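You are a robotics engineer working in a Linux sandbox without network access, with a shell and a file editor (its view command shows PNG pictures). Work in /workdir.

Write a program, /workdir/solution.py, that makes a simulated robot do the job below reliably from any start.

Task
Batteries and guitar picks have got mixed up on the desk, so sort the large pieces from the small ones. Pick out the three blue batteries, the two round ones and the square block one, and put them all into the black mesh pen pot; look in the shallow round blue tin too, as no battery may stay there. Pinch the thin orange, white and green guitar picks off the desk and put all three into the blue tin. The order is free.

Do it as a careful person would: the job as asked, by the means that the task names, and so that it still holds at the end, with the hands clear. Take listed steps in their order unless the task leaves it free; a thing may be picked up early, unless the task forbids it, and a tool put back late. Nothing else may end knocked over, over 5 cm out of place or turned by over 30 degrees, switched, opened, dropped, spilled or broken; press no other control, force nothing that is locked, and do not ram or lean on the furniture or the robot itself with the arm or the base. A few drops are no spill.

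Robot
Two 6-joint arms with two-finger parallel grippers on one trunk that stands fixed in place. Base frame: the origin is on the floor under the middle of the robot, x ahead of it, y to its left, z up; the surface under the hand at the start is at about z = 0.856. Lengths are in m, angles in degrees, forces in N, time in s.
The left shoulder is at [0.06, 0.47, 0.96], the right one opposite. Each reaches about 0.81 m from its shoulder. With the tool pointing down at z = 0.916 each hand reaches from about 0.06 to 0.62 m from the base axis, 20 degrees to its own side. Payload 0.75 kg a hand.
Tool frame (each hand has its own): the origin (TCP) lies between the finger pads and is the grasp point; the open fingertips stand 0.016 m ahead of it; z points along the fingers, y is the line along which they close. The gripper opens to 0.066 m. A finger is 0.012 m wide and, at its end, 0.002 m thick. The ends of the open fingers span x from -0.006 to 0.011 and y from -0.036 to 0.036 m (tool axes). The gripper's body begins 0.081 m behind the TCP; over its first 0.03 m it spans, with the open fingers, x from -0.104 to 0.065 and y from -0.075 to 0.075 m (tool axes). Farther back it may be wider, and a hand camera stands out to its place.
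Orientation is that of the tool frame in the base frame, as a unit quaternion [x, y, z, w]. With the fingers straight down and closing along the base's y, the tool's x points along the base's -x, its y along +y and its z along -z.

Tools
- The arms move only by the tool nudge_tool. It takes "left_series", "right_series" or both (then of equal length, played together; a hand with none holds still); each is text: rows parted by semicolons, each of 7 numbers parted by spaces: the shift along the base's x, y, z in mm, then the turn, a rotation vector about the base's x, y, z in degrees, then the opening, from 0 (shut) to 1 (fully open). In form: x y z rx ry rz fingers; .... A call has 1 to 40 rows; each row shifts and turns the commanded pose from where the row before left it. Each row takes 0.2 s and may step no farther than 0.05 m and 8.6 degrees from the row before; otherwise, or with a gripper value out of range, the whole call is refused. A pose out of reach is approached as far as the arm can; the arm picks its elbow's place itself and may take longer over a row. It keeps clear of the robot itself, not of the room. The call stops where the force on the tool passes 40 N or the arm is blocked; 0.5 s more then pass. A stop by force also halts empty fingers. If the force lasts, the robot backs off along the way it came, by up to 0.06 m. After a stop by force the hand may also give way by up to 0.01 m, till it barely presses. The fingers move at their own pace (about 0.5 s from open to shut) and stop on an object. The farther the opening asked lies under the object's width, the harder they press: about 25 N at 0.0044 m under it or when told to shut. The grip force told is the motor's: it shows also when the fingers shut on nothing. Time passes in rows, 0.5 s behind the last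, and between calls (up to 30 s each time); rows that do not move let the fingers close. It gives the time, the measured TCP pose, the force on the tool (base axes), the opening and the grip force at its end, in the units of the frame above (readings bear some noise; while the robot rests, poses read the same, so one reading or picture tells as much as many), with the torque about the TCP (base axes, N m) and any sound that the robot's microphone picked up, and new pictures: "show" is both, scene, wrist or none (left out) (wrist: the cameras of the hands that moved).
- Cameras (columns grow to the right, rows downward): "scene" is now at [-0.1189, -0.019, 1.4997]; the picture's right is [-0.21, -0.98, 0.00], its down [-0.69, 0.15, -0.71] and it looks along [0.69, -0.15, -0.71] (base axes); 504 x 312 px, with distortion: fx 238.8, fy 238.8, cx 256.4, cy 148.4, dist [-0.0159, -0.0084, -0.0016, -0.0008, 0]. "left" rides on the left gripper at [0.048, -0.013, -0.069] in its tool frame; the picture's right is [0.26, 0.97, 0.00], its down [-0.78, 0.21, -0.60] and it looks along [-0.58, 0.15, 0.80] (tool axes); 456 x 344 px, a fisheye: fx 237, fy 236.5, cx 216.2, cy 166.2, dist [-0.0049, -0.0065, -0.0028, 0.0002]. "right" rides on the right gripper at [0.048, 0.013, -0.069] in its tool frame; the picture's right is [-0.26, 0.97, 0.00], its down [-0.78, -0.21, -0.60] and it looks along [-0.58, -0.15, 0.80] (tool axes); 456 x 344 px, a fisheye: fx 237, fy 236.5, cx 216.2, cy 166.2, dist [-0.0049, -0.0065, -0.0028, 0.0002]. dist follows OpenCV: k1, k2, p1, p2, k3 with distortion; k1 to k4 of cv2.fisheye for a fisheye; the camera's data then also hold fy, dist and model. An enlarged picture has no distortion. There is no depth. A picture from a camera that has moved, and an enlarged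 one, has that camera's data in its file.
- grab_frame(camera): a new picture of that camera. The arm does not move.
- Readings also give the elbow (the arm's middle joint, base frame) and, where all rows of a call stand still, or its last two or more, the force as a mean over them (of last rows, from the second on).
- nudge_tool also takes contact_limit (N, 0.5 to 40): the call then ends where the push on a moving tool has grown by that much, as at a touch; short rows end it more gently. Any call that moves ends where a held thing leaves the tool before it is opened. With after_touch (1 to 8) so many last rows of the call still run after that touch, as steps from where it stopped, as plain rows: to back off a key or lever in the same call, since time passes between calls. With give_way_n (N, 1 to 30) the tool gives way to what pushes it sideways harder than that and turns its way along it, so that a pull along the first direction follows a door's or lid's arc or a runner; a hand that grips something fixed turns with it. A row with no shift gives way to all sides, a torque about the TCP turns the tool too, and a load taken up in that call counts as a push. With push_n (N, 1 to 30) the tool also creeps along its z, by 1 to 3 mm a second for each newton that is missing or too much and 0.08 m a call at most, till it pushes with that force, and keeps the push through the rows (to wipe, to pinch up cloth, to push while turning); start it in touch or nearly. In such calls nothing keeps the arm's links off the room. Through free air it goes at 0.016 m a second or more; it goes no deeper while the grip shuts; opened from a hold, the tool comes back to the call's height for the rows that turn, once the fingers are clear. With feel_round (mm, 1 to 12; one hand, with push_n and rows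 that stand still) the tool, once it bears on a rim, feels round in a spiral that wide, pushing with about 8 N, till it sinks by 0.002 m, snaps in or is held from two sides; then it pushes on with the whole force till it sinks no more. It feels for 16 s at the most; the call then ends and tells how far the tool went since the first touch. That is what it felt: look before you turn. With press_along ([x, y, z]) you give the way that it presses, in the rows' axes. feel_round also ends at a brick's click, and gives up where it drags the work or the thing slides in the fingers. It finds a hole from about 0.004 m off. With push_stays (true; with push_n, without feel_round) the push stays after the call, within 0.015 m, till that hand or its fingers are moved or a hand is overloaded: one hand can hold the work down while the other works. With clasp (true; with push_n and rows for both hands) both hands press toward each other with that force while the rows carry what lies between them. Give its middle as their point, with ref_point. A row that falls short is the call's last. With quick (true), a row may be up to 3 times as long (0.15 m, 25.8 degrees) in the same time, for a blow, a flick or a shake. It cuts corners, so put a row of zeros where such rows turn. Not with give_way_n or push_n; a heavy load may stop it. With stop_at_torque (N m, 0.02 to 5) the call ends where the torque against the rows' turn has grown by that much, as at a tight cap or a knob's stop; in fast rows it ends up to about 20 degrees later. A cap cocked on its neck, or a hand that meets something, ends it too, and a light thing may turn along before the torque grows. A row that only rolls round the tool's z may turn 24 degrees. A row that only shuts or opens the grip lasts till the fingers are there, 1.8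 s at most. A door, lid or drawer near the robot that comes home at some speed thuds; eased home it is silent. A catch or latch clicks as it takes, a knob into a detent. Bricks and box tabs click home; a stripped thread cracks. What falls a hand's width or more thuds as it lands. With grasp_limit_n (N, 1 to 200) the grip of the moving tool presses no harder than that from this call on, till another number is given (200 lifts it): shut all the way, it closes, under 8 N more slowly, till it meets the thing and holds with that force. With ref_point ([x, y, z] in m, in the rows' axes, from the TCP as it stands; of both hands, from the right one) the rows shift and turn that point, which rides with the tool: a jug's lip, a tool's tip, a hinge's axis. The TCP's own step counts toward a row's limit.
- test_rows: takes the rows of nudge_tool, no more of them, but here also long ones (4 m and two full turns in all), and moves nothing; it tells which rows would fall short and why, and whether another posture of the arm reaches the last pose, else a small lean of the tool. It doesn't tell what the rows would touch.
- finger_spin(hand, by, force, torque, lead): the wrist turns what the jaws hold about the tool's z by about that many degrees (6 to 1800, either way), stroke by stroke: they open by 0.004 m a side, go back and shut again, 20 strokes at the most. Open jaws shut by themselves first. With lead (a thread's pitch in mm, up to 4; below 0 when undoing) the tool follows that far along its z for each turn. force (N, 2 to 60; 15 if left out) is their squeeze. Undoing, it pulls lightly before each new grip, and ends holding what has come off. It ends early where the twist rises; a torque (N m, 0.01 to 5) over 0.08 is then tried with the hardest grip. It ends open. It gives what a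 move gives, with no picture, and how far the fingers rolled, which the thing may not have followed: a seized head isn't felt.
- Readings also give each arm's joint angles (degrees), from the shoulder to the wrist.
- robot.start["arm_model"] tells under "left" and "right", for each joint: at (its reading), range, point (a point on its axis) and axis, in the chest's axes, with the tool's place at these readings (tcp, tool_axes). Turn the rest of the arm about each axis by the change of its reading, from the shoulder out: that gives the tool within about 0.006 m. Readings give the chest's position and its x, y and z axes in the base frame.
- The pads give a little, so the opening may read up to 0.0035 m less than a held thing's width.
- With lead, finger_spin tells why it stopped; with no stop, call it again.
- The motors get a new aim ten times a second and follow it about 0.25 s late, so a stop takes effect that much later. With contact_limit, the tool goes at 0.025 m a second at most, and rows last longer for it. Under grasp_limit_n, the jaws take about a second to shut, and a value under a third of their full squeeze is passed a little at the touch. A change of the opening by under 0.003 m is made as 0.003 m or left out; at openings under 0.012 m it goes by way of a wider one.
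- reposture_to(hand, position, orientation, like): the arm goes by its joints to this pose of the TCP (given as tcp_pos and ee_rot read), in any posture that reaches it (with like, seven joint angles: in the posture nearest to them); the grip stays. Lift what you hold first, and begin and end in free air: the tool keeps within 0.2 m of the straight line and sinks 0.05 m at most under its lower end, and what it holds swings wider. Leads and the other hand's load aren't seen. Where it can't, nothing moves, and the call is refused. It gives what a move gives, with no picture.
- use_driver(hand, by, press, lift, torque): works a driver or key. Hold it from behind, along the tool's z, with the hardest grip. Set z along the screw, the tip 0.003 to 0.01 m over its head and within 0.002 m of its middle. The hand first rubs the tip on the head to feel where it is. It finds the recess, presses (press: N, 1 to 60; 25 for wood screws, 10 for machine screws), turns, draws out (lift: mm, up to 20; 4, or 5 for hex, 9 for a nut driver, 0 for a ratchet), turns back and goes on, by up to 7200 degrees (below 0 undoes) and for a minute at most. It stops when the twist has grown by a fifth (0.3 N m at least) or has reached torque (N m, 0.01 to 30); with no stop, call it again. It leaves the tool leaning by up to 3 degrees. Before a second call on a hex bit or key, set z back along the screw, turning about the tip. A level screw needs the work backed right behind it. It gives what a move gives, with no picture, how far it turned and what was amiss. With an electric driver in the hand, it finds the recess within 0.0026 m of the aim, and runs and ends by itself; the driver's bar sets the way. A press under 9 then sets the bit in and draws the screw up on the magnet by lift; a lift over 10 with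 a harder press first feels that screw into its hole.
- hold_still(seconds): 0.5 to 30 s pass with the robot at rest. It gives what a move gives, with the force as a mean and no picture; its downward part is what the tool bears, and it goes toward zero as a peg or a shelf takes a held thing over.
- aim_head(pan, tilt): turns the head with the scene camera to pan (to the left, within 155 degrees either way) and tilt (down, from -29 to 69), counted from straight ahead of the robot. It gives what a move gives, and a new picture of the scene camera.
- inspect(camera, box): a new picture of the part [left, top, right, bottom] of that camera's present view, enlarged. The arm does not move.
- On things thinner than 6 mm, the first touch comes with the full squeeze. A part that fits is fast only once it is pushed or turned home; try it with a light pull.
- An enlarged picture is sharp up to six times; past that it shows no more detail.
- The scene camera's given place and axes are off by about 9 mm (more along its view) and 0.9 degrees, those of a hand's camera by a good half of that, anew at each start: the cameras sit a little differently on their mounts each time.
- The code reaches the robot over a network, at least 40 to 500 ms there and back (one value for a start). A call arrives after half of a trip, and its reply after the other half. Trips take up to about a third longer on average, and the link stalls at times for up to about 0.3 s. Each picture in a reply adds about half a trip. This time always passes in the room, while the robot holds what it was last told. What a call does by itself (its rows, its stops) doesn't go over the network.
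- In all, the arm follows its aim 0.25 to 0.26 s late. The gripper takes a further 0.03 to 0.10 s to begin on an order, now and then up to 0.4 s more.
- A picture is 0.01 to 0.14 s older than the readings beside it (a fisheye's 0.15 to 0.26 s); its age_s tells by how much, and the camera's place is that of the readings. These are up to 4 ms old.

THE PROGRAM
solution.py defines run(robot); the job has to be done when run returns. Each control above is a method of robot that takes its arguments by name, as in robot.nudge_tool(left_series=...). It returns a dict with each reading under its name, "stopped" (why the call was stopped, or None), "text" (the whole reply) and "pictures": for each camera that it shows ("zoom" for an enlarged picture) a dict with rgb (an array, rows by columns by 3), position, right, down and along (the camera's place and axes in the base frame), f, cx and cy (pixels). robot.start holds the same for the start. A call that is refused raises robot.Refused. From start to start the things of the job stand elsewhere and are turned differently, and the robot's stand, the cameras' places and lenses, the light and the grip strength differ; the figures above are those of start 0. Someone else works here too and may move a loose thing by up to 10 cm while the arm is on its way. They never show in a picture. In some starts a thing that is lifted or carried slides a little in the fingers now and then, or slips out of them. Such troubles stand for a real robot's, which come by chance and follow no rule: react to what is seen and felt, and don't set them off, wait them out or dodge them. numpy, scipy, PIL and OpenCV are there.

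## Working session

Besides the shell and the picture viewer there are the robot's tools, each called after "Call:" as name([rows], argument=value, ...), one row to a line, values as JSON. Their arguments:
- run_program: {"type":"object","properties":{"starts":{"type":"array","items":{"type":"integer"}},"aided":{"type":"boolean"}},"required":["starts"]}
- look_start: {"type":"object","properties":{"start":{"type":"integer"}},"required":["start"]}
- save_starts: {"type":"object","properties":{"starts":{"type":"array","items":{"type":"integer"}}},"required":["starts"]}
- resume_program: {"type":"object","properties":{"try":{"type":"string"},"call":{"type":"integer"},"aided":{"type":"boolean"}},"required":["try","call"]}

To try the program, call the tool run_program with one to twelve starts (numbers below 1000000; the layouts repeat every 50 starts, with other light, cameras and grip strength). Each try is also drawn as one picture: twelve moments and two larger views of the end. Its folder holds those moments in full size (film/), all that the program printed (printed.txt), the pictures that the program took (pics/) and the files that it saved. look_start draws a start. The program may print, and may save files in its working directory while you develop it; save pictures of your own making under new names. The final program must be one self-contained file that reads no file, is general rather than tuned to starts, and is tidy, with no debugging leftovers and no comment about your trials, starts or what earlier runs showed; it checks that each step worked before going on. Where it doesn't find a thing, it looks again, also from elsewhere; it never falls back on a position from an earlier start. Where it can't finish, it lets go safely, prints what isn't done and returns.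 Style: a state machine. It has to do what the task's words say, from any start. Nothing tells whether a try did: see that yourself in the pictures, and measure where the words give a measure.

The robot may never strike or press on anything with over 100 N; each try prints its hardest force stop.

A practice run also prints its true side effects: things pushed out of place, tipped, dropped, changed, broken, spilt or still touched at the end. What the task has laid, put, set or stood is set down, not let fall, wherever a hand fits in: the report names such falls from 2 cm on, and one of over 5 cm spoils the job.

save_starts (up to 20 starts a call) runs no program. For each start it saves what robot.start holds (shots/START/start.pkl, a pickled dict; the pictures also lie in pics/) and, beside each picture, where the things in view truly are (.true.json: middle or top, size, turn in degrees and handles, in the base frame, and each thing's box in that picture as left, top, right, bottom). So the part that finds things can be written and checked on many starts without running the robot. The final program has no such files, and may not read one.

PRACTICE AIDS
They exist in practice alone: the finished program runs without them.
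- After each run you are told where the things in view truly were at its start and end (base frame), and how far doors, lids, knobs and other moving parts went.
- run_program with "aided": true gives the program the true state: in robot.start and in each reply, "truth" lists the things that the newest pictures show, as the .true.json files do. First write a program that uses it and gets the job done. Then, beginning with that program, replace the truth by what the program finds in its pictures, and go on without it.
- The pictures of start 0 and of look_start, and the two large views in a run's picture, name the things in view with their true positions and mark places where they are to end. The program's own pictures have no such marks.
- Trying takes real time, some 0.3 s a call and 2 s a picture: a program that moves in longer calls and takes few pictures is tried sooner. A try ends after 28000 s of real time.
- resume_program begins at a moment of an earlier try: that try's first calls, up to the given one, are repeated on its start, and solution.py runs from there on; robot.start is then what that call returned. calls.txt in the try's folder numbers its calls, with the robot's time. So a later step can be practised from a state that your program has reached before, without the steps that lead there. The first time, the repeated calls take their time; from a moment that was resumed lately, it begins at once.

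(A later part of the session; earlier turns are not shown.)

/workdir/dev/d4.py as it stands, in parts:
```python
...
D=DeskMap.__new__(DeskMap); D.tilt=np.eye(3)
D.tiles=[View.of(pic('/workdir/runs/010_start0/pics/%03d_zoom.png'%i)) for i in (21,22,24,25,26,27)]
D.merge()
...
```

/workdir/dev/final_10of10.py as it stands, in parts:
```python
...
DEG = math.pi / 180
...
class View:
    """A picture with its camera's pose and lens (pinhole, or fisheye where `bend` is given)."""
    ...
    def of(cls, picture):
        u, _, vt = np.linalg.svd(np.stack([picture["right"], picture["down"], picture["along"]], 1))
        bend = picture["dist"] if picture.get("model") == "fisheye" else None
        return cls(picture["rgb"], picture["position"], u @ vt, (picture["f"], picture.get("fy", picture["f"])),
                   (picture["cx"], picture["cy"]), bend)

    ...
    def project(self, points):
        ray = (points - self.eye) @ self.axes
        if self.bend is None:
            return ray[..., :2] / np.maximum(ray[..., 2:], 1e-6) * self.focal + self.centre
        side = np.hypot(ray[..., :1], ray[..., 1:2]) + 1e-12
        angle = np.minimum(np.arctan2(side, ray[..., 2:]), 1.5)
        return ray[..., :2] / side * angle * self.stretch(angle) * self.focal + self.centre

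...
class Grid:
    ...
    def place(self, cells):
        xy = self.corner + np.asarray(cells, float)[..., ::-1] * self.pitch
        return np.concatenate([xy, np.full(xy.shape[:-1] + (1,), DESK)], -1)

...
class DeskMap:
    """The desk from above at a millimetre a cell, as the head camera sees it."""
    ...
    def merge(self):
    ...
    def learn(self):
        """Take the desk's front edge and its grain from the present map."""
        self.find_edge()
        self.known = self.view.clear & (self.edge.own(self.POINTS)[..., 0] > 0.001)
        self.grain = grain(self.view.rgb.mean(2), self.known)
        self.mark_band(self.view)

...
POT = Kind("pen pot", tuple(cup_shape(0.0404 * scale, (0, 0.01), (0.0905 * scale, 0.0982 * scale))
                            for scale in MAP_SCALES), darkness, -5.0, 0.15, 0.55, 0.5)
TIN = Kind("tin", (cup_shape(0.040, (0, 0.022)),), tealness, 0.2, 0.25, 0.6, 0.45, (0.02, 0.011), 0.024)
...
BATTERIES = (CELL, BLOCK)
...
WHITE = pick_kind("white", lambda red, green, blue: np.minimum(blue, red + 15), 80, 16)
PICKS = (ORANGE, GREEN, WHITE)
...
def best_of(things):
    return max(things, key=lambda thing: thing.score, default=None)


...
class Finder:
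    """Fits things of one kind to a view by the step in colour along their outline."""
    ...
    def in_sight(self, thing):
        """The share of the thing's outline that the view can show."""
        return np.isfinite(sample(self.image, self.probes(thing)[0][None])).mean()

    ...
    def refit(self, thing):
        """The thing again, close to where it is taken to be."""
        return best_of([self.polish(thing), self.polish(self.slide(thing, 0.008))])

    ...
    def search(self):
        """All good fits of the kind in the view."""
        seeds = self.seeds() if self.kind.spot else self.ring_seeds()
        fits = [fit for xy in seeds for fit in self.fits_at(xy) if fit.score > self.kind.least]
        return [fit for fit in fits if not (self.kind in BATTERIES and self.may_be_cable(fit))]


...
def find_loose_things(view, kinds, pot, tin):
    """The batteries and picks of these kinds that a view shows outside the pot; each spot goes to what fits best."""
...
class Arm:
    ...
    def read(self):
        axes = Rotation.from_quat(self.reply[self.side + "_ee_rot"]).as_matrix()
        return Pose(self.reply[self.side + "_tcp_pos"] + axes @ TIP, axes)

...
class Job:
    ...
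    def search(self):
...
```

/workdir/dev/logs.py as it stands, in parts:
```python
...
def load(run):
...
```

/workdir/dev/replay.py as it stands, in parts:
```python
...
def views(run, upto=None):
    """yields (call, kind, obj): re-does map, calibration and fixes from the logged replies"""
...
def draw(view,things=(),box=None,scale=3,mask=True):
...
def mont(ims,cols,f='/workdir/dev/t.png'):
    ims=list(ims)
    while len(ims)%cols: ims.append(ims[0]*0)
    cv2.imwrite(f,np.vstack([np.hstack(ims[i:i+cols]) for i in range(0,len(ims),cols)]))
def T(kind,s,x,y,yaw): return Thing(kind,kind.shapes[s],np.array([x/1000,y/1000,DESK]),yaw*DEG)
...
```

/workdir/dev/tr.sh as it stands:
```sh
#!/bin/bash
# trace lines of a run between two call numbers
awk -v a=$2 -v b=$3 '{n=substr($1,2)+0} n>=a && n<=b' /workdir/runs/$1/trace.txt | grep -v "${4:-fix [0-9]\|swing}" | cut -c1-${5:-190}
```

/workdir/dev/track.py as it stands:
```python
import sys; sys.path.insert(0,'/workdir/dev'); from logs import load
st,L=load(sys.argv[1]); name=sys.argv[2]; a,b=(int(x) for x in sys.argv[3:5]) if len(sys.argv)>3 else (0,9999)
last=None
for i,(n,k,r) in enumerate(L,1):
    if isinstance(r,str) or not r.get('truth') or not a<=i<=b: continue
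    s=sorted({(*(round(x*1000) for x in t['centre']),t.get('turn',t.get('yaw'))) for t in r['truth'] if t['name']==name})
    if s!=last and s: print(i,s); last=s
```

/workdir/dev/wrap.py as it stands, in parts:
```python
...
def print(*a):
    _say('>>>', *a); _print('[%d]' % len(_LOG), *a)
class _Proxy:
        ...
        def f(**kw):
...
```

```bash
cd /workdir && dev/tr.sh 033_start36 55 266 | cut -c1-200 | head -190
```

```text
[55]   r glide tip [568.7   3.1  99.1] err [ 1.4 -1.3 -0.6] rot [-0.2 -0.2 -0.2] F [11.5  8.6  2.2] w 13.1
[56]   fingers 21.1 -> 21.1
[57]   r glide tip [569.8   5.6 127. ] err [ 2.5  1.2 -8.6] rot [-0.7  0.5 -0.3] F [ 1.   0.8 -8.5] w 21.1
[58]   r travel tip [562.4  -6.9 147.4] err [ 2.5 -4.3  3.2] rot [-2.2 -0.1 -2.6] F [ 4.   2.4 -4.7] w 21.1
[58]     seen pen p2(564.4,1.7,0;0.83) -> pen p2(563.9,-0.0,0;0.75)
[58] == CHOOSE t=138
[59]   r travel tip [ 349.5 -467.6  263.7] err [-0.5  2.4 19.7] rot [2.4 1.7 0.2] F [13.1 -1.6  7.5] w 21.1
[59]     block0(522.8,193.6,67;0.97) left c5.2 lean20 roll0 st483 z28 op40 goal None over -195.7
[59] == APPROACH t=144
[60]   l travel tip [491.3 205.  123.3] err [ -8.5   1.5 -13.4] rot [ 1.  -2.   1.2] F [-14.3  10.6  -3.3] w 40.2
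[60]     seen block0(522.1,192.9,66;0.97) -> block0(522.1,192.9,66;0.97)
[60]     seen tin0(445.2,0.0,0;0.94) -> unseen
[60]     block0(522.1,192.9,66;0.97) left c0.5 lean20 roll0 st496 z28 op40 goal None over -194.8
[60] == GRASP t=148
[61]   l travel tip [521.1 193.2  87. ] err [-1.   0.3 -1. ] rot [-0.2  0.2 -0.1] F [-16.6  12.   -2.8] w 40.2
[62]   l glide tip [523.8 193.4  70. ] err [1.8 0.6 2. ] rot [ 0.2 -0.1  0.3] F [ 3.6 -2.2  5.9] w 40.2
[62]     seen block0(522.1,192.9,66;0.97) -> block0(522.1,193.1,69;0.97)
[63]   l glide tip [521.8 193.6  47.7] err [-0.3  0.5 -0.3] rot [ 0.1 -0.2  0.4] F [ 3.8 -3.2  6.8] w 40.2
[63]     seen block0(522.1,193.1,69;0.97) -> block0(522.6,193.1,69;0.98)
[64]   l glide tip [522.7 193.1  36.3] err [ 0.1 -0.   0.3] rot [-0.1 -0.  -0.1] F [ 2.  -3.   6.1] w 40.2
[64]     seen block0(522.6,193.1,69;0.98) -> block0(522.6,193.1,69;0.97)
[65]   l glide tip [523.2 194.4  28. ] err [ 0.6  1.2 -0. ] rot [ 0.1 -0.   0.5] F [ 4.2 -2.2  5.9] w 40.2
[66]   fingers 0.0 -> 25.4
[67] STOPPED stopped in row 8 (left hand): the held thing left the tool; the commanded pose is now the measured one
[67] >>> Trouble: the left hand has lost its load.
[67] == RECOVER t=161
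[68] == SURVEY t=163
[69]   l travel tip [355.  466.9 260.4] err [ 5.  -3.1 16.4] rot [-0.3 -1.9 -0.1] F [14.4 -2.6  8.8] w 0.0
[75]   edge 314.4 0.26
[75]     ['pen p2(561.5,-0.7,0;0.84)', 'tin0(446.7,0.0,0;0.94)', 'block0(519.2,197.8,71;0.96)', 'white0(403.5,-153.2,331;1.00)', 'orang0(361.7,181.8,51;0.99)', 'green0(459.5,-171.5,342;0.99)
[75] == CHOOSE t=167
[75]     block0(519.2,197.8,71;0.96) left c5.4 lean20 roll0 st490 z28 op40 goal None over -192.7
[75] == APPROACH t=167
[76]   l travel tip [491.2 206.8 129.6] err [-4.4  0.7 -7.1] rot [ 0.4  0.4 -0.5] F [-13.8  11.3  -4.1] w 40.0
[76]     seen block0(518.2,197.3,72;0.94) -> block0(518.2,197.3,72;0.94)
[76]     seen tin0(446.7,0.0,0;0.94) -> unseen
[76]     block0(518.2,197.3,72;0.94) left c0.5 lean20 roll0 st491 z28 op40 goal None over -192.0
[76] == GRASP t=175
[77]   l travel tip [517.7 197.4  89.2] err [-0.5  0.1  1.2] rot [-0.2 -0.2  0. ] F [-10.8   6.7   0.7] w 40.0
[78]   l glide tip [519.2 198.7  66.4] err [ 1.   1.4 -1.6] rot [-0.   0.1  0.4] F [ 1.1 -1.7  6.1] w 40.0
[78]     seen block0(518.2,197.3,72;0.94) -> block0(518.7,197.3,72;0.97)
[79]   l glide tip [518.5 198.   48. ] err [-0.2  0.7  0. ] rot [ 0.2 -0.   0.2] F [ 4.1 -2.3  7.4] w 40.0
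[79]     seen block0(518.7,197.3,72;0.97) -> block0(518.9,197.3,74;0.98)
[80]   l glide tip [518.  196.5  36.1] err [-0.9 -0.8  0.1] rot [ 0.2  0.2 -0.1] F [-2.3  1.4  3.7] w 40.0
[80]     seen block0(518.9,197.3,74;0.98) -> block0(518.4,197.0,71;0.98)
[81]   l glide tip [518.5 197.1  28.2] err [0.1 0.1 0.2] rot [-0.2  0.3  0.5] F [ 2.6 -2.3  5.6] w 40.0
[82]   fingers 0.0 -> 25.6
[83]   l glide tip [518.1 197.3  60.4] err [-0.3  0.2 -7.6] rot [ 0.2  0.7 -0.1] F [ -1.2   2.  -10.9] w 25.6
[83] == CARRY t=189
[84]   l travel tip [547.   17.6 172.2] err [ 6.  -1.   7.9] rot [ 1.6  3.  -0.1] F [-19.2  17.7  -7.5] w 25.4
[84]     seen pen p2(561.5,-0.7,0;0.84) -> pen p2(564.8,-0.9,0;0.83)
[84]     pen p2(564.8,-0.9,0;0.83) left c4.7 lean50 roll0 st547 z108 op33
[84] == RELEASE t=194
[85]   l travel tip [564.8   0.1 155.2] err [ 1.5 -0.4  2.9] rot [-0.4 -0.5 -0. ] F [-5.4  5.5  1.7] w 25.4
[86]   l glide tip [563.1   2.4 140.5] err [-0.2  1.9 -1.9] rot [-0.   0.3  0.2] F [ 4.  -3.6  6.1] w 25.4
[86]     seen pen p2(564.8,-0.9,0;0.83) -> pen p2(564.8,-0.4,0;0.86)
[87]   l glide tip [562.4   0.8 120.7] err [-0.9 -0.1 -0.9] rot [ 0.5  1.6 -1.4] F [ 3.2 -4.5  5.9] w 25.4
[88]   l glide tip [564.4   1.5 109.3] err [1.1 0.6 1.6] rot [-0.1  0.1 -0.2] F [ 6.3 -5.5  5.7] w 25.4
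[89]   fingers 33.4 -> 33.4
[90]   l glide tip [564.5  -0.4 132.3] err [  1.2  -1.4 -10. ] rot [ 0.4  0.8 -0. ] F [-2.7  2.4 -8.9] w 33.4
[91]   l travel tip [557.4   8.6 156.5] err [-0.2  2.4  7.5] rot [2.7 0.4 1.5] F [-2.5  3.2 -6.2] w 33.4
[91]     seen pen p2(564.8,-0.4,0;0.86) -> pen p2(564.1,0.3,0;0.77)
[91] == CHOOSE t=216
[91]     orang0(361.7,181.8,51;0.99) left c1.8 lean20 roll0 st390 z3 op30 goal orang0(340.2,53.6,131;0.99) over -35.1
[91] == APPROACH t=216
[92]   l travel tip [351.9 206.3 144.9] err [-5.3 -4.4  8.2] rot [1.9 1.5 1.2] F [11.2 -9.7  1.2] w 29.4
[92]     seen orang0(361.7,181.8,51;0.99) -> orang0(362.0,181.5,51;0.90)
[92]     seen tin0(446.7,0.0,0;0.94) -> unseen
[92]     orang0(362.0,181.5,51;0.90) left c1.7 lean20 roll0 st396 z3 op30 goal orang0(340.2,53.3,131;0.90) over -35.3
[92] == SLIDE t=223
[93]   l travel tip [362.5 177.2  39. ] err [1.2 2.4 0.9] rot [ 0.6 -0.3  1.3] F [ 3.6 -2.4  6.7] w 29.4
[94]   l glide tip [361.9 176.1  14.3] err [ 0.6  1.3 -0.8] rot [-0.1 -0.   0.2] F [ 2.7 -2.7  6.5] w 29.4
[94]     seen orang0(362.0,181.5,51;0.90) -> orang0(362.0,181.0,51;0.97)
[95]   l glide tip [361.2 174.3   8.3] err [-0.1  0.   0.2] rot [ 0. -0.  0.] F [ 3.2 -1.5  6.1] w 7.0
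[96]   l glide tip [347.8  52.2  12.7] err [ 1.1  0.7 -2.4] rot [ 1.9 -0.1  0.1] F [-4.   8.4 -5.9] w 7.0
[97]   l glide tip [336.1  50.3  24.6] err [-10.6  -1.3 -13.4] rot [ 0.4  1.7 -1.5] F [-0.6  1.6 -9.3] w 40.2
[97]     lies orang0(340.2,53.3,131;0.90) -> orang0(332.4,54.4,125;0.99) over -7.2
[97]     seen tin0(446.7,0.0,0;0.94) -> unseen
[97] == CHOOSE t=240
[97]     orang0(332.4,54.4,125;0.99) left c0.6 lean20 roll0 st465 z3 op30 goal orang0(335.9,110.1,169;0.99) over -7.2
[97] == SLIDE t=240
[98]   l travel tip [340.6  47.1  46.1] err [ 5.9 -0.6  8. ] rot [0.1 2.9 0.5] F [  9.  -13.6  -2.9] w 30.1
[99]   l glide tip [335.6  48.8  20.9] err [0.8 1.1 5.8] rot [-0.3 -0.4  0.2] F [ 2.4 -2.   7.5] w 30.1
[99]     seen orang0(332.4,54.4,125;0.99) -> orang0(332.2,54.4,125;0.99)
[100]   l glide tip [334.6  48.1   7.5] err [ 0.1  0.4 -0.5] rot [-0.1 -0.3  0.1] F [ 2.6 -1.2  6.2] w 6.1
[101]   l glide tip [340.1 106.5  12. ] err [-2.1 -0.4 -3.1] rot [ 1.1 -0.1 -0.3] F [ -0.6   1.9 -10.8] w 6.1
[102]   l glide tip [338.9 107.9  34.7] err [-3.4  1.  -3.4] rot [-0.5 -0.4 -0.2] F [-0.8 -0.6 -9.5] w 40.2
[102]     lies orang0(335.9,110.1,169;0.99) -> orang0(329.6,109.2,165;0.99) over 1.2
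[102]     seen tin0(446.7,0.0,0;0.94) -> unseen
[102] == CHOOSE t=257
[102]     orang0(329.6,109.2,165;0.99) left c0.0 lean20 roll0 st420 z3 op30 goal orang0(318.2,109.1,172;0.99) over 1.2
[102] == SLIDE t=257
[103]   l travel tip [337.3 103.1  45.1] err [ 4.3 -0.6  7.1] rot [-0.3  1.1  0.4] F [-8.2  8.3  0.4] w 30.1
[104]   l glide tip [334.5 104.6  15.5] err [1.5 0.9 0.5] rot [ 0.  -0.1  0.2] F [ 3.6 -2.2  6.7] w 30.1
[104]     seen orang0(329.6,109.2,165;0.99) -> orang0(330.1,109.2,165;0.97)
[105]   l glide tip [332.9 102.7   9. ] err [-0.6 -1.   1. ] rot [-0.2 -0.1  0.2] F [ 2.5 -3.1  6.4] w 6.2
[106]   l glide tip [321.5 105.6  10.7] err [-0.8  1.5 -4.4] rot [ 0.6  0.1 -0.3] F [-1.8  0.9 -9.6] w 6.2
[107]   l glide tip [321.4 103.5  37.1] err [-0.9 -0.6 -1. ] rot [-0.   0.5 -0.1] F [ -1.2   0.4 -11. ] w 40.3
[107]     lies orang0(318.2,109.1,172;0.99) -> orang0(318.4,110.7,172;0.97) over 12.7
[107]     seen tin0(446.7,0.0,0;0.94) -> unseen
[107] == CHOOSE t=270
[107]     orang0(318.4,110.7,172;0.97) left c-5.3 lean60 roll-60 st351 z9 op44 goal None over 12.7
[107] == PINCH t=270
[109]   l travel tip [297.2 118.4  70.8] err [-2.8  7.2 -7.9] rot [ 1.8  2.7 -0.3] F [ 0.5 -3.3  6.4] w 44.3
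[110]   l glide tip [286.8 114.   25.7] err [ 0.6  2.9 -1. ] rot [0.5 0.1 0.3] F [1.3 1.1 3.7] w 44.3
[110]     seen orang0(318.4,110.7,172;0.97) -> orang0(318.7,111.2,172;0.86)
[111]   l glide tip [304.8 110.9  15.4] err [ 0.4 -0.3 -0.8] rot [-0.2 -0.  -0. ] F [-2.2 13.7  5.1] w 44.3
[111]     seen orang0(318.7,111.2,172;0.86) -> orang0(318.7,111.2,172;0.84)
[112]   l glide tip [317.5 111.7   9.6] err [0.1 0.5 0.9] rot [-0.  -0.2  0.2] F [-3.  13.4  4.8] w 44.3
[113]   l glide tip [318.  110.8   8.4] err [ 0.6 -0.4 -0.3] rot [-0.3  0.   0. ] F [-1.4  6.1  4.4] w 44.3
[114]   fingers 0.0 -> 0.3
[115]   l glide tip [343.6 112.1  35.1] err [ 1.2  0.7 -3.6] rot [-0.1  0.6 -0.1] F [-1.4  2.9 -8.8] w 0.2
[115]     lies orang0(318.4,110.7,172;0.97) -> orang0(315.9,100.9,243;0.34) over 7.5
[115] == CARRY t=294
[117]   l travel tip [454.  -14.4  72.9] err [  6.  -10.8  15.4] rot [0.  1.4 1.6] F [-16.5  17.6  -2.3] w 0.2
[117]     seen tin0(446.7,0.0,0;0.94) -> tin0(446.4,0.0,0;0.96)
[117]     tin0(446.4,0.0,0;0.96) left c0.3 lean35 roll-35 st514 z22 op21
[117] == RELEASE t=310
[118]   l travel tip [447.8  -6.7  53.7] err [-1.3  0.9 -7.8] rot [ 0.7  0.7 -0.2] F [ 16.6 -19.6  -2.1] w 0.2
[119]   l glide tip [449.7  -7.2  50.9] err [ 0.6  0.3 -0.6] rot [-0.  -0.2  0.3] F [ 15.8 -18.6  -1.6] w 0.2
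[119]     seen tin0(446.4,0.0,0;0.96) -> tin0(446.4,0.0,0;0.95)
[120]   l glide tip [449.   -7.1  42.3] err [-0.1  0.4  8.2] rot [-0.5 -0.6  0.1] F [ 3.8 -3.   6.1] w 0.2
[121]   l glide tip [448.9  -7.3  23.2] err [-0.2  0.2  0.7] rot [-0.  -0.  -0.3] F [ 0.5 -2.7  6.8] w 0.2
[122]   fingers 21.2 -> 21.1
[123]   l glide tip [448.5  -7.7  42.5] err [-0.6 -0.2 -9. ] rot [ 0.8  0.6 -0.1] F [-0.4  0.8 -8.7] w 21.1
[124]   l travel tip [443.4   7.6  79. ] err [ 0.2 -1.7  2.1] rot [-0.3 -0.1 -0. ] F [ 12.  -13.1  -4. ] w 21.1
[124] == CHOOSE t=322
[125]   l travel tip [352.  468.  262.9] err [ 2.  -2.  18.9] rot [-2.2 -0.  -0.3] F [13.7 -0.4  8. ] w 21.1
[125]     white0(403.5,-153.2,331;1.00) right c2.0 lean20 roll0 st421 z3 op30 goal white0(354.1,-33.0,251;1.00) over -73.7
[125] == APPROACH t=329
[126]   r travel tip [ 402.6 -205.   120.8] err [  4.8 -22.3 -15.9] rot [0.1 3.4 0.9] F [-3.8 -3.8  1.6] w 30.1
[126]     seen white0(403.5,-153.2,331;1.00) -> white0(403.2,-152.7,331;0.96)
[126]     seen tin0(446.4,0.0,0;0.95) -> tin0(448.2,-1.0,0;0.85)
[126]     white0(403.2,-152.7,331;0.96) right c2.0 lean20 roll0 st425 z3 op30 goal white0(353.8,-32.5,251;0.96) over -73.5
[126] == SLIDE t=333
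[127]   r travel tip [ 399.3 -144.6   38.7] err [-2.8  2.   0.7] rot [ 0.1 -0.5  1.5] F [2.8 1.2 5.8] w 30.1
[128]   r glide tip [ 399.6 -146.1   15. ] err [-2.5  0.5 -0.1] rot [0.5 0.  0.2] F [2.5 1.5 5.2] w 30.1
[128]     seen white0(403.2,-152.7,331;0.96) -> None
[129]   r glide tip [ 403.6 -146.    35.3] err [ 1.5  0.7 -2.8] rot [-0.4  0.3 -0.2] F [-1.3  0.2 -9.5] w 30.1
[129] == SURVEY t=340
[130]   r travel tip [ 353.8 -468.4  252.3] err [3.8 1.6 8.3] rot [-1.2 -0.3  0.5] F [ 0.   0.8 -7.8] w 30.1
[136]   edge 314.4 0.26
[136]     ['pen p2(561.1,1.3,0;0.77)', 'tin0(446.7,0.0,0;0.94)', 'white0(403.5,-153.2,330;1.00)', 'green0(459.5,-171.5,342;0.99)'] missing []
[136] == CHOOSE t=344
[136]     white0(403.5,-153.2,330;1.00) right c2.0 lean20 roll0 st427 z3 op30 goal white0(354.1,-33.0,250;1.00) over -73.7
[136] == APPROACH t=344
[137]   r travel tip [ 399.4 -187.1  132.4] err [ 1.6 -4.3 -4.4] rot [-0.6  1.2 -2. ] F [2.5 0.2 5.7] w 30.1
[137]     seen white0(403.5,-153.2,330;1.00) -> white0(403.2,-152.7,330;0.95)
[137]     seen tin0(446.7,0.0,0;0.94) -> tin0(446.4,-0.2,0;0.88)
[137]     white0(403.2,-152.7,330;0.95) right c2.0 lean20 roll0 st425 z3 op30 goal white0(353.8,-32.5,250;0.95) over -73.4
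[137] == SLIDE t=353
[138]   r travel tip [ 397.3 -145.    36.7] err [-4.9  1.6 -1.4] rot [ 0.7 -0.1  1.6] F [1.6 0.5 5.9] w 30.1
[139]   r glide tip [ 399.4 -146.8   14.8] err [-2.8 -0.1 -0.3] rot [-0.   0.2  0.4] F [-1.  -0.1  4.8] w 30.1
[139]     seen white0(403.2,-152.7,330;0.95) -> unseen
[140]   r glide tip [ 402.6 -146.7    8. ] err [ 0.4 -0.1 -0.1] rot [ 0. -0.  0.] F [-0.5 -0.3  5.6] w 6.2
[141]   r glide tip [361.7 -30.9   7.3] err [ 2.  -0.5 -7.8] rot [-3.  -0.3 -0.3] F [ 0.8 -0.2 -7.9] w 6.2
[142]   r glide tip [363.2 -22.6  45.9] err [3.5 7.8 7.9] rot [ 0.8 -1.  -1.4] F [ 7.7 16.9 -2.4] w 40.2
[142]     lies white0(353.8,-32.5,250;0.95) -> white0(368.9,-53.1,279;1.00) over -40.4
[142]     seen tin0(446.7,0.0,0;0.94) -> unseen
[142] == CHOOSE t=370
[142]     white0(368.9,-53.1,279;1.00) right c1.3 lean20 roll0 st471 z3 op30 goal white0(337.1,-169.9,199;1.00) over -40.4
[142] == SLIDE t=370
[143]   r travel tip [366.3 -55.1  35.8] err [-2.  -9.1 -2.3] rot [-0.7  4.1  1. ] F [0.3 1.2 5.3] w 30.2
[144]   r glide tip [367.5 -45.9  15.6] err [-0.8 -0.   0.5] rot [-0.3 -0.1  0.5] F [1.4 0.4 5.7] w 30.2
[144]     seen white0(368.9,-53.1,279;1.00) -> white0(368.6,-51.1,276;0.69)
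[145]   r glide tip [368.4 -44.4   7.3] err [ 0.  -0.5 -0.8] rot [-0.  -0.1 -0.5] F [2.9 1.6 4.3] w 6.2
[146]   r glide tip [ 344.1 -167.    18.5] err [0.  1.1 3.4] rot [-1.7 -0.8  0.1] F [ 1.1  0.  -9.6] w 6.2
[147]   r glide tip [ 348.3 -161.3   47.1] err [4.2 6.7 9. ] rot [-0.1 -0.2  0.1] F [ 0.3  1.2 -8.9] w 40.3
[147]     lies white0(337.1,-169.9,199;1.00) -> white0(347.3,-124.2,240;0.99) over -22.6
[147]     seen tin0(446.7,0.0,0;0.94) -> unseen
[147] == CHOOSE t=391
[147]     white0(347.3,-124.2,240;0.99) right c0.7 lean20 roll0 st395 z3 op30 goal white0(337.2,-189.9,187;0.99) over -22.6
[147] == SLIDE t=391
[148]   r travel tip [ 345.9 -122.7   34.1] err [-4.2 -5.1 -3.9] rot [0.3 1.5 0.4] F [-4.3 -3.9  3.1] w 30.2
[149]   r glide tip [ 348.4 -119.1   12.3] err [-1.7 -1.5 -2.8] rot [-0.5  0.2  0.4] F [2.3 0.5 5.7] w 30.2
[149]     seen white0(347.3,-124.2,240;0.99) -> None
[150]   r glide tip [ 350.3 -116.    36.1] err [ 0.2  1.6 -1.9] rot [-0.1  0.3 -0.1] F [ 0.2  0.5 -8.5] w 30.2
[150] == SURVEY t=401
[151]   r travel tip [ 354.2 -468.1  250.7] err [4.2 1.9 6.7] rot [-0.8 -0.6  0.5] F [ 1.8  0.3 -8.1] w 30.2
[157]   edge 314.4 0.26
[157]     ['pen p2(561.1,1.3,0;0.76)', 'tin0(446.7,0.0,0;0.94)', 'white0(347.8,-124.3,240;1.00)', 'green0(459.5,-171.5,342;0.99)'] missing []
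[157] == CHOOSE t=405
[157]     white0(347.8,-124.3,240;1.00) right c0.7 lean20 roll0 st403 z3 op30 goal white0(337.2,-189.9,187;1.00) over -23.0
[157] == APPROACH t=405
[158]   r travel tip [ 340.5 -156.5  133.2] err [ 2.2 -5.1 -3.5] rot [-0.6  0.1 -2.2] F [2.1 1.  5.9] w 30.2
[158]     seen white0(347.8,-124.3,240;1.00) -> white0(347.3,-124.0,239;0.98)
[158]     seen tin0(446.7,0.0,0;0.94) -> unseen
[158]     white0(347.3,-124.0,239;0.98) right c0.7 lean20 roll0 st401 z3 op30 goal white0(337.2,-189.9,185;0.98) over -22.3
[158] == SLIDE t=414
[159]   r travel tip [ 343.9 -115.8   36.6] err [-6.1  1.7 -1.5] rot [0.8 0.2 1.6] F [1.  0.7 6.1] w 30.2
```

```bash
cd /workdir && dev/tr.sh 033_start36 159 266 "fix [0-9]\|swing\|glide\|tin0.*unseen" | cut -c1-200 | head -120; python dev/track.py 033_start36 'guitar pick' 185 266 2>&1 | head -40
```

```text
[159]   r travel tip [ 343.9 -115.8   36.6] err [-6.1  1.7 -1.5] rot [0.8 0.2 1.6] F [1.  0.7 6.1] w 30.2
[160]     seen white0(347.3,-124.0,239;0.98) -> None
[161] == SURVEY t=420
[162]   r travel tip [ 353.2 -467.6  251. ] err [3.2 2.4 7. ] rot [-0.5 -0.5  0.2] F [ 1.2  0.7 -7.6] w 30.2
[168]   edge 314.4 0.26
[168]     ['pen p2(561.1,1.3,0;0.76)', 'tin0(446.7,0.0,0;0.94)', 'white0(347.8,-124.3,240;1.00)', 'green0(459.5,-171.5,342;0.99)'] missing []
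[168] == CHOOSE t=425
[168]     white0(347.8,-124.3,240;1.00) right c0.7 lean20 roll0 st403 z3 op30 goal white0(337.2,-189.9,187;1.00) over -23.0
[168] == APPROACH t=425
[169]   r travel tip [ 340.  -157.1  132.3] err [ 1.6 -5.7 -4.4] rot [-0.7  0.3 -1.9] F [2.6 1.8 5.6] w 30.2
[169]     seen white0(347.8,-124.3,240;1.00) -> white0(347.3,-124.0,240;0.97)
[169]     white0(347.3,-124.0,240;0.97) right c0.7 lean20 roll0 st401 z3 op30 goal white0(337.2,-189.9,187;0.97) over -22.5
[169] == SLIDE t=434
[170]   r travel tip [ 344.8 -115.    37.5] err [-5.1  2.4 -0.6] rot [0.6 0.2 1.6] F [ 1.4 -0.1  4.8] w 30.2
[171]     seen white0(347.3,-124.0,240;0.97) -> None
[172] == SURVEY t=440
[173]   r travel tip [ 353.9 -468.7  250.8] err [3.9 1.3 6.8] rot [-0.5 -0.9  0.1] F [ 1.8  1.1 -5.7] w 30.2
[179]   edge 314.4 0.26
[179]     ['pen p2(561.1,1.3,0;0.76)', 'tin0(446.7,0.0,0;0.94)', 'white0(347.8,-124.3,240;1.00)', 'green0(459.5,-171.5,342;0.99)'] missing []
[179] == CHOOSE t=445
[179]     white0(347.8,-124.3,240;1.00) right c0.7 lean20 roll0 st403 z3 op30 goal white0(337.2,-189.9,187;1.00) over -23.0
[179] == APPROACH t=445
[180]   r travel tip [ 339.9 -155.5  132.3] err [ 1.6 -4.  -4.4] rot [-1.   0.2 -2. ] F [1.6 0.2 6. ] w 30.2
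[180]     seen white0(347.8,-124.3,240;1.00) -> white0(347.3,-124.3,237;0.97)
[180]     white0(347.3,-124.3,237;0.97) right c0.7 lean20 roll0 st401 z3 op30 goal white0(336.7,-69.9,193;0.97) over -22.0
[180] == SLIDE t=453
[181]   r travel tip [ 345.5 -116.4   37.5] err [-4.5  1.3 -0.5] rot [0.2 0.3 1.5] F [1.2 1.7 5.8] w 30.2
[182]     seen white0(347.3,-124.3,237;0.97) -> unseen
[185]     lies white0(336.7,-69.9,193;0.97) -> white0(341.3,-65.7,198;0.99) over -10.0
[185] == CHOOSE t=467
[185]     white0(341.3,-65.7,198;0.99) right c0.0 lean20 roll0 st436 z3 op30 goal white0(318.8,-65.8,182;0.99) over -10.0
[185] == SLIDE t=467
[186]   r travel tip [342.9 -65.1  34.9] err [-3.2 -4.3 -3.2] rot [0.1 1.2 0. ] F [ 8.3 13.9 -2.1] w 29.8
[187]     seen white0(341.3,-65.7,198;0.99) -> white0(340.3,-65.2,200;0.91)
[190]     lies white0(318.8,-65.8,182;0.99) -> white0(325.3,-64.3,184;1.00) over 6.8
[190]     seen tin0(446.7,0.0,0;0.94) -> tin0(446.7,-0.5,0;0.91)
[190] == CHOOSE t=480
[190]     white0(325.3,-64.3,184;1.00) right c-2.5 lean60 roll60 st421 z11 op44 goal None over 6.8
[190] == PINCH t=480
[192]   r travel tip [302.7 -49.   98.4] err [ 0.4 16.5 17.2] rot [-1.5 -1.2 -2.4] F [-0.1  1.8  4.8] w 44.5
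[193]     seen white0(325.3,-64.3,184;1.00) -> white0(325.5,-65.1,187;0.97)
[194]     seen white0(325.5,-65.1,187;0.97) -> white0(325.5,-65.6,189;1.00)
[196]   fingers 0.0 -> 0.2
[197]     lies white0(325.3,-64.3,184;1.00) -> white1(345.1,-56.3,195;0.49) over -13.5
[197] == CARRY t=506
[199] STOPPED stopped in row 21 (right hand): the held thing left the tool; the commanded pose is now the measured one
[199] >>> Trouble: the right hand has lost its load.
[199] == RECOVER t=520
[199] == SURVEY t=520
[200]   r travel tip [ 351.5 -469.3  251.1] err [1.5 0.7 7.1] rot [1.3 0.5 0.6] F [12.4 -0.5  5.7] w 0.0
[206]   edge 314.4 0.26
[206]     ['pen p2(561.3,1.6,0;0.76)', 'tin0(446.9,0.0,0;0.93)', 'green0(459.5,-171.5,342;0.99)'] missing ['white pick']
[206] == CHOOSE t=525
[206]     green0(459.5,-171.5,342;0.99) right c2.2 lean20 roll0 st444 z3 op30 goal green0(374.2,-73.4,262;0.99) over -130.7
[206] == APPROACH t=525
[207]   r travel tip [ 451.2 -231.3  114.7] err [  0.6 -30.5 -22. ] rot [-2.2  2.6 -1.8] F [-8.  -4.1 -0.5] w 30.1
[207]     seen green0(459.5,-171.5,342;0.99) -> green0(459.0,-171.2,342;0.96)
[207]     green0(459.0,-171.2,342;0.96) right c2.3 lean20 roll0 st452 z3 op30 goal green0(373.9,-73.0,262;0.96) over -130.2
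[207] == SLIDE t=534
[208]   r travel tip [ 453.8 -164.3   35.3] err [-4.5  1.3 -2.8] rot [ 0.1 -0.2  1.2] F [1.8 0.  4.5] w 30.1
[209]     seen green0(459.0,-171.2,342;0.96) -> green0(458.2,-170.7,342;0.74)
[212]     lies green0(373.9,-73.0,262;0.96) -> green0(373.9,-73.0,262;-0.00) over -47.4
[212] == SURVEY t=551
[213]   r travel tip [ 354.  -466.2  257.9] err [ 4.   3.8 13.9] rot [ 2.   0.2 -0.8] F [10.7  0.1  5. ] w 40.0
[219]   edge 314.4 0.26
[219]     ['pen p2(561.3,1.6,0;0.76)', 'tin0(446.9,0.0,0;0.93)', 'green0(434.3,-136.5,315;0.99)'] missing ['white pick']
[219] == CHOOSE t=557
[219]     green0(434.3,-136.5,315;0.99) right c1.9 lean20 roll0 st453 z3 op30 goal green0(354.8,-33.6,235;0.99) over -104.0
[219] == APPROACH t=557
[220]   r travel tip [ 426.4 -177.2  122.2] err [ -2.1 -11.7 -14.5] rot [-1.5  2.  -0.9] F [-6.6 -5.5 -0.2] w 30.1
[220]     seen green0(434.3,-136.5,315;0.99) -> green0(434.3,-136.3,315;0.96)
[220]     green0(434.3,-136.3,315;0.96) right c1.9 lean20 roll0 st457 z3 op30 goal green0(354.7,-33.5,235;0.96) over -104.0
[220] == SLIDE t=566
[221]   r travel tip [ 427.2 -130.    35.7] err [-6.3 -0.2 -2.3] rot [0.4 0.  1.4] F [3.9 0.3 5.3] w 30.1
[222]     seen green0(434.3,-136.3,315;0.96) -> green0(434.0,-135.8,315;0.72)
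[225]     lies green0(354.7,-33.5,235;0.96) -> green0(376.8,-62.0,269;0.99) over -49.3
[225] == CHOOSE t=582
[225]     green0(376.8,-62.0,269;0.99) right c1.1 lean20 roll0 st469 z3 op30 goal green0(337.0,-149.9,192;0.99) over -49.3
[225] == APPROACH t=582
[226]   r travel tip [379.7 -98.5 129.7] err [ 1.8 -7.8 -7.1] rot [-1.7  4.1 -0.9] F [ 9.8 10.1 -0.6] w 30.1
[226]     seen green0(376.8,-62.0,269;0.99) -> green0(376.8,-61.7,267;0.97)
[226]     green0(376.8,-61.7,267;0.97) right c1.0 lean20 roll0 st475 z3 op30 goal green0(337.0,-149.9,190;0.97) over -49.6
[226] == SLIDE t=589
[227]   r travel tip [371.8 -55.7  40.2] err [-4.9 -1.1  2.2] rot [0.5 0.  1.8] F [ 0.5 -0.7  4.4] w 30.1
[228]     seen green0(376.8,-61.7,267;0.97) -> green0(376.8,-61.5,268;0.85)
[231]     lies green0(337.0,-149.9,190;0.97) -> green0(341.8,-144.6,214;0.99) over -12.1
[231] == CHOOSE t=606
[231]     green0(341.8,-144.6,214;0.99) right c0.4 lean20 roll0 st377 z3 op30 goal green0(336.9,-109.9,186;0.99) over -12.1
[231] == SLIDE t=606
[232]   r travel tip [ 339.5 -146.6   33.5] err [-5.8 -8.  -4.6] rot [0.1 2.1 0.4] F [0.1 0.7 5.7] w 30.1
[233]     seen green0(341.8,-144.6,214;0.99) -> green0(341.8,-143.8,212;0.86)
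[236]     lies green0(336.9,-109.9,186;0.99) -> green0(340.5,-106.7,189;0.95) over -8.4
[236] == CHOOSE t=621
[236]     green0(340.5,-106.7,189;0.95) right c0.0 lean20 roll0 st406 z3 op30 goal green0(319.6,-106.8,182;0.95) over -8.4
[236] == SLIDE t=621
[237]   r travel tip [ 343.8 -104.8   35.9] err [-1.9 -2.5 -2.2] rot [ 0.1  0.8 -0.3] F [2.4 5.9 4.5] w 30.1
[238]     seen green0(340.5,-106.7,189;0.95) -> green0(340.5,-106.7,189;0.92)
[241]     lies green0(319.6,-106.8,182;0.95) -> green0(323.9,-105.0,183;0.96) over 8.4
[241]     seen tin0(446.9,0.0,0;0.93) -> tin0(447.9,-0.2,0;0.85)
[241] == CHOOSE t=633
[241]     green0(323.9,-105.0,183;0.96) right c-4.5 lean60 roll60 st384 z10 op44 goal None over 8.4
[241] == PINCH t=633
[243]   r travel tip [303.3 -87.6  98.7] err [ 1.2 18.4 18.3] rot [-1.8 -0.8 -2. ] F [ 0.4 -1.6  4.6] w 44.0
[244]     seen green0(323.9,-105.0,183;0.96) -> green0(324.4,-105.0,185;0.98)
[245]     seen green0(324.4,-105.0,185;0.98) -> green0(323.1,-105.0,183;0.95)
[247]   fingers 0.0 -> 0.6
[248]     lies green0(323.9,-105.0,183;0.96) -> green1(323.7,-117.7,119;0.15) over 0.7
[248] == CARRY t=658
[250]   r travel tip [452.2 -15.6  41.8] err [ -5.4 -15.8 -18.5] rot [-0.9  1.  -1.1] F [-0.6 -1.9  4. ] w 0.2
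[250]     seen tin0(446.9,0.0,0;0.93) -> tin0(446.4,0.0,0;0.92)
[250]     tin0(446.4,0.0,0;0.92) right c0.8 lean35 roll35 st509 z25 op21
[250] == RELEASE t=674
[251]   r travel tip [457.1   2.9  60.4] err [-1.5 -1.3 -3.8] rot [-0.4  0.  -0.3] F [-13.  -13.   -1.1] w 0.2
[252]     seen tin0(446.4,0.0,0;0.92) -> tin0(446.7,-0.2,0;0.96)
[255]   fingers 21.2 -> 21.1
[257]   r travel tip [454.   -9.6  77.9] err [0.5 1.4 0.9] rot [ 0.1  0.1 -0.1] F [13.4 13.5 -3.1] w 21.1
[257] == CHOOSE t=686
[257] == SEARCH t=686
[258]   r travel tip [ 351.6 -470.1  259.6] err [ 1.6 -0.1 15.6] rot [2.3 0.7 0.3] F [ 5.4 -0.9 -1.4] w 21.1
[259]   l travel tip [431.   60.6 117.9] err [ -9.    0.6 -17.1] rot [ 0.4 -0.8 -1.3] F [-13.9  18.4  -6. ] w 65.9
185 [(324, -65, 857, -72.0), (432, -1, 861, -164.0), (445, -171, 857, 70.0)]
189 [(308, -64, 857, -85.0), (432, -1, 861, -164.0), (445, -171, 857, 70.0)]
196 [(315, -63, 863, -86.0), (432, -1, 861, -164.0), (445, -171, 857, 70.0)]
197 [(339, -67, 887, -87.0), (432, -1, 861, -164.0), (445, -171, 857, 70.0)]
198 [(377, -81, 907, 79.0), (432, -1, 861, -164.0), (445, -171, 857, 70.0)]
199 [(416, -17, 861, -87.0), (443, 8, 861, -138.0), (445, -171, 857, 70.0)]
211 [(416, -17, 861, -87.0), (420, -137, 857, 42.0), (443, 8, 861, -138.0)]
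224 [(361, -64, 857, -5.0), (416, -17, 861, -87.0), (443, 8, 861, -138.0)]
230 [(324, -144, 857, -59.0), (416, -17, 861, -87.0), (443, 8, 861, -138.0)]
235 [(323, -105, 857, -84.0), (416, -17, 861, -87.0), (443, 8, 861, -138.0)]
240 [(306, -103, 857, -90.0), (416, -17, 861, -87.0), (443, 8, 861, -138.0)]
247 [(314, -102, 862, -92.0), (416, -17, 861, -87.0), (443, 8, 861, -138.0)]
248 [(339, -109, 889, -93.0), (416, -17, 861, -87.0), (443, 8, 861, -138.0)]
249 [(368, -99, 916, 75.0), (416, -17, 861, -87.0), (443, 8, 861, -138.0)]
250 [(416, -17, 861, -87.0), (440, -11, 889, -22.0), (443, 8, 861, -138.0)]
251 [(416, -17, 861, -87.0), (443, 8, 861, -138.0), (445, 8, 908, -22.0)]
252 [(416, -17, 861, -87.0), (443, 8, 861, -138.0), (445, 10, 902, -22.0)]
253 [(416, -17, 861, -87.0), (443, 8, 861, -138.0), (445, 8, 884, -21.0)]
254 [(416, -17, 861, -87.0), (443, 8, 861, -138.0), (445, 9, 873, -21.0)]
255 [(416, -17, 861, -87.0), (443, 8, 861, -138.0), (444, 5, 868, -20.0)]
256 [(416, -17, 861, -87.0), (443, 3, 862, -19.0), (443, 8, 861, -138.0)]
```

```bash
cd /workdir && cat dev/lib.py | head -30; cat runs/032_start36/pics/093_zoom.json | head -30 | tr -d '\n '; echo; cat > dev/offl.py <<'E'
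exec(open('/workdir/dev/replay.py').read())
import json
from PIL import Image
def pic(run,name):
    d=json.load(open(f'/workdir/runs/{run}/pics/{name}.json')); d['rgb']=np.array(Image.open(f'/workdir/runs/{run}/pics/{name}.png').convert('RGB')); return d
E
python3 - <<'E'
exec(open('/workdir/dev/offl.py').read())
print(pic('032_start36','093_zoom').keys())
E
```

```text
import sys,pickle,json,time,glob,os
exec(''.join(open(f).read() for f in sorted(glob.glob('/workdir/src/[1-5]_*.py'))))
np.set_printoptions(precision=1,suppress=True,linewidth=200)
def truth_things(tr):
    T=[]
    for t in tr:
        k={'aa battery':CELL,'pen pot':POT,'block battery':BLOCK,'guitar pick':PICKS[0],'pick tin':TIN}.get(t['name'])
        if k: T.append(Thing(k,k.shapes[0],np.array(t['centre'][:2]+[t['foot_top_z'][0]]),t['yaw']*DEG))
    return T
{"position":[-0.1168,-0.0001,1.4999],"right":[-0.0013,-1.0,0.0],"down":[-0.7082,0.0009,-0.706],"along":[0.706,-0.0009,-0.7082],"f":1188.5,"cx":666.3,"cy":200.1,"age_s":0.015}
dict_keys(['position', 'right', 'down', 'along', 'f', 'cx', 'cy', 'age_s', 'rgb'])
```

```bash
cd /workdir && python3 - <<'E'
exec(open('/workdir/dev/offl.py').read())
ims=[]
for first in (93,102):
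    desk=DeskMap.__new__(DeskMap); desk.tilt=np.eye(3); desk.edge=None
    desk.tiles=[View.of(pic('032_start36','%03d_zoom'%k)) for k in range(first,first+6)]
    desk.merge(); desk.learn(); v=desk.view
    tin=best_of(Finder(v,TIN).search()); pot=best_of(Finder(v,POT,None,tin).search())
    th=find_loose_things(v,(POT,TIN,*BATTERIES,*PICKS),pot,tin)
    for t in [tin,pot]+th: print(t.kind.name,t.kind.shapes.index(t.shape),t.place*1000,round(t.yaw/DEG),round(t.score,2))
    for k in BATTERIES: print(k.name,[(t.kind.shapes.index(t.shape),np.round(t.place[:2]*1000).tolist(),round(t.score,2)) for t in Finder(v,k,pot,tin).search()])
    ims.append(draw(v,[tin,pot]+th,scale=1,mask=False)[::-1,::-1])
im=pic('032_start36','099_right')['rgb'][...,::-1]; cv2.imwrite('dev/t2.png',cv2.resize(im,None,fx=2,fy=2))
mont(ims,1)
E
```

```text
tin 0 [449.9   4.2 856. ] 0 0.94
pen pot 2 [567.1   3.5 856. ] 0 0.82
white pick 0 [ 407.2 -149.2  856. ] 329 1.0
orange pick 0 [367. 187. 856.] 51 0.99
green pick 0 [ 463.2 -167.5  856. ] 342 0.99
block battery 1 [500.8 206.1 856. ] 163 0.88
round battery 0 [287.6 -40.3 856. ] 90 0.75
round battery [(0, [288.0, -40.0], 0.75)]
block battery [(1, [501.0, 206.0], 0.88)]
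tin 0 [449.9   4.2 856. ] 0 0.94
pen pot 2 [567.1   3.7 856. ] 0 0.83
white pick 0 [ 407.2 -149.2  856. ] 329 1.0
orange pick 0 [367. 187. 856.] 51 0.99
green pick 0 [ 463.2 -167.5  856. ] 342 0.99
block battery 1 [501.  206.1 856. ] 164 0.88
round battery 0 [287.6 -40.  856. ] 89 0.75
round battery [(0, [288.0, -40.0], 0.75)]
block battery [(1, [501.0, 206.0], 0.88)]
```

View /workdir/dev/t.png

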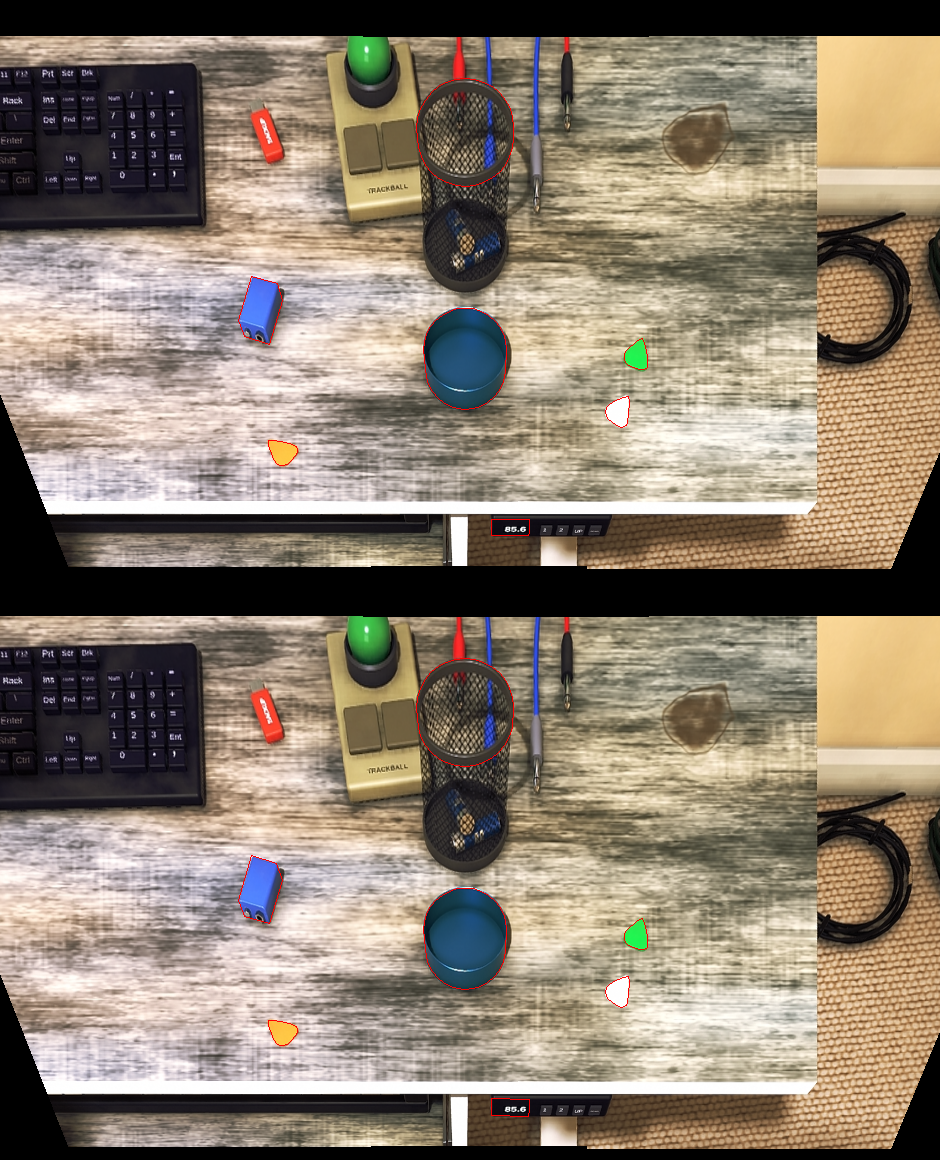

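```bash
cd /workdir && python3 - <<'E'
exec(open('/workdir/dev/replay.py').read())
want={127:(403.2,-152.7,331),128:(403.2,-152.7,331),143:(368.9,-53.1,279),144:(368.9,-53.1,279),148:(347.3,-124.2,240),149:(347.3,-124.2,240),159:(347.3,-124,239),160:(347.3,-124,239),170:(347.3,-124,239),171:(347.3,-124,239)}
ims=[]
for i,k,a,v in views('033_start36',172):
    if i in want:
        t=T(WHITE,0,*want[i]); f=Finder(v,WHITE,None,None,shaded=True); fit=f.refit(t)
        print(i,round(f.in_sight(t),2),round(fit.score,2),fit.place*1000,round(fit.yaw/DEG))
        ims.append(draw(v,[t],box=(v.project(t.place),60),scale=2))
mont(ims[0::2]+ims[1::2],5)
E
```

```text
127 1.0 0.84 [ 403.2 -152.9  856. ] 328
128 1.0 0.38 [ 404.4 -152.7  856. ] 333
143 1.0 0.98 [367.9 -52.9 856. ] 280
144 1.0 0.71 [368.4 -51.1 856. ] 278
148 1.0 0.97 [ 347.5 -123.5  856. ] 238
149 0.99 0.22 [ 347.3 -124.2  856. ] 240
159 1.0 0.75 [ 347.1 -124.   856. ] 239
160 0.99 0.02 [ 346.3 -124.2  856. ] 240
170 1.0 0.85 [ 347.3 -124.5  856. ] 236
171 1.0 0.12 [ 346.8 -124.2  856. ] 242
```

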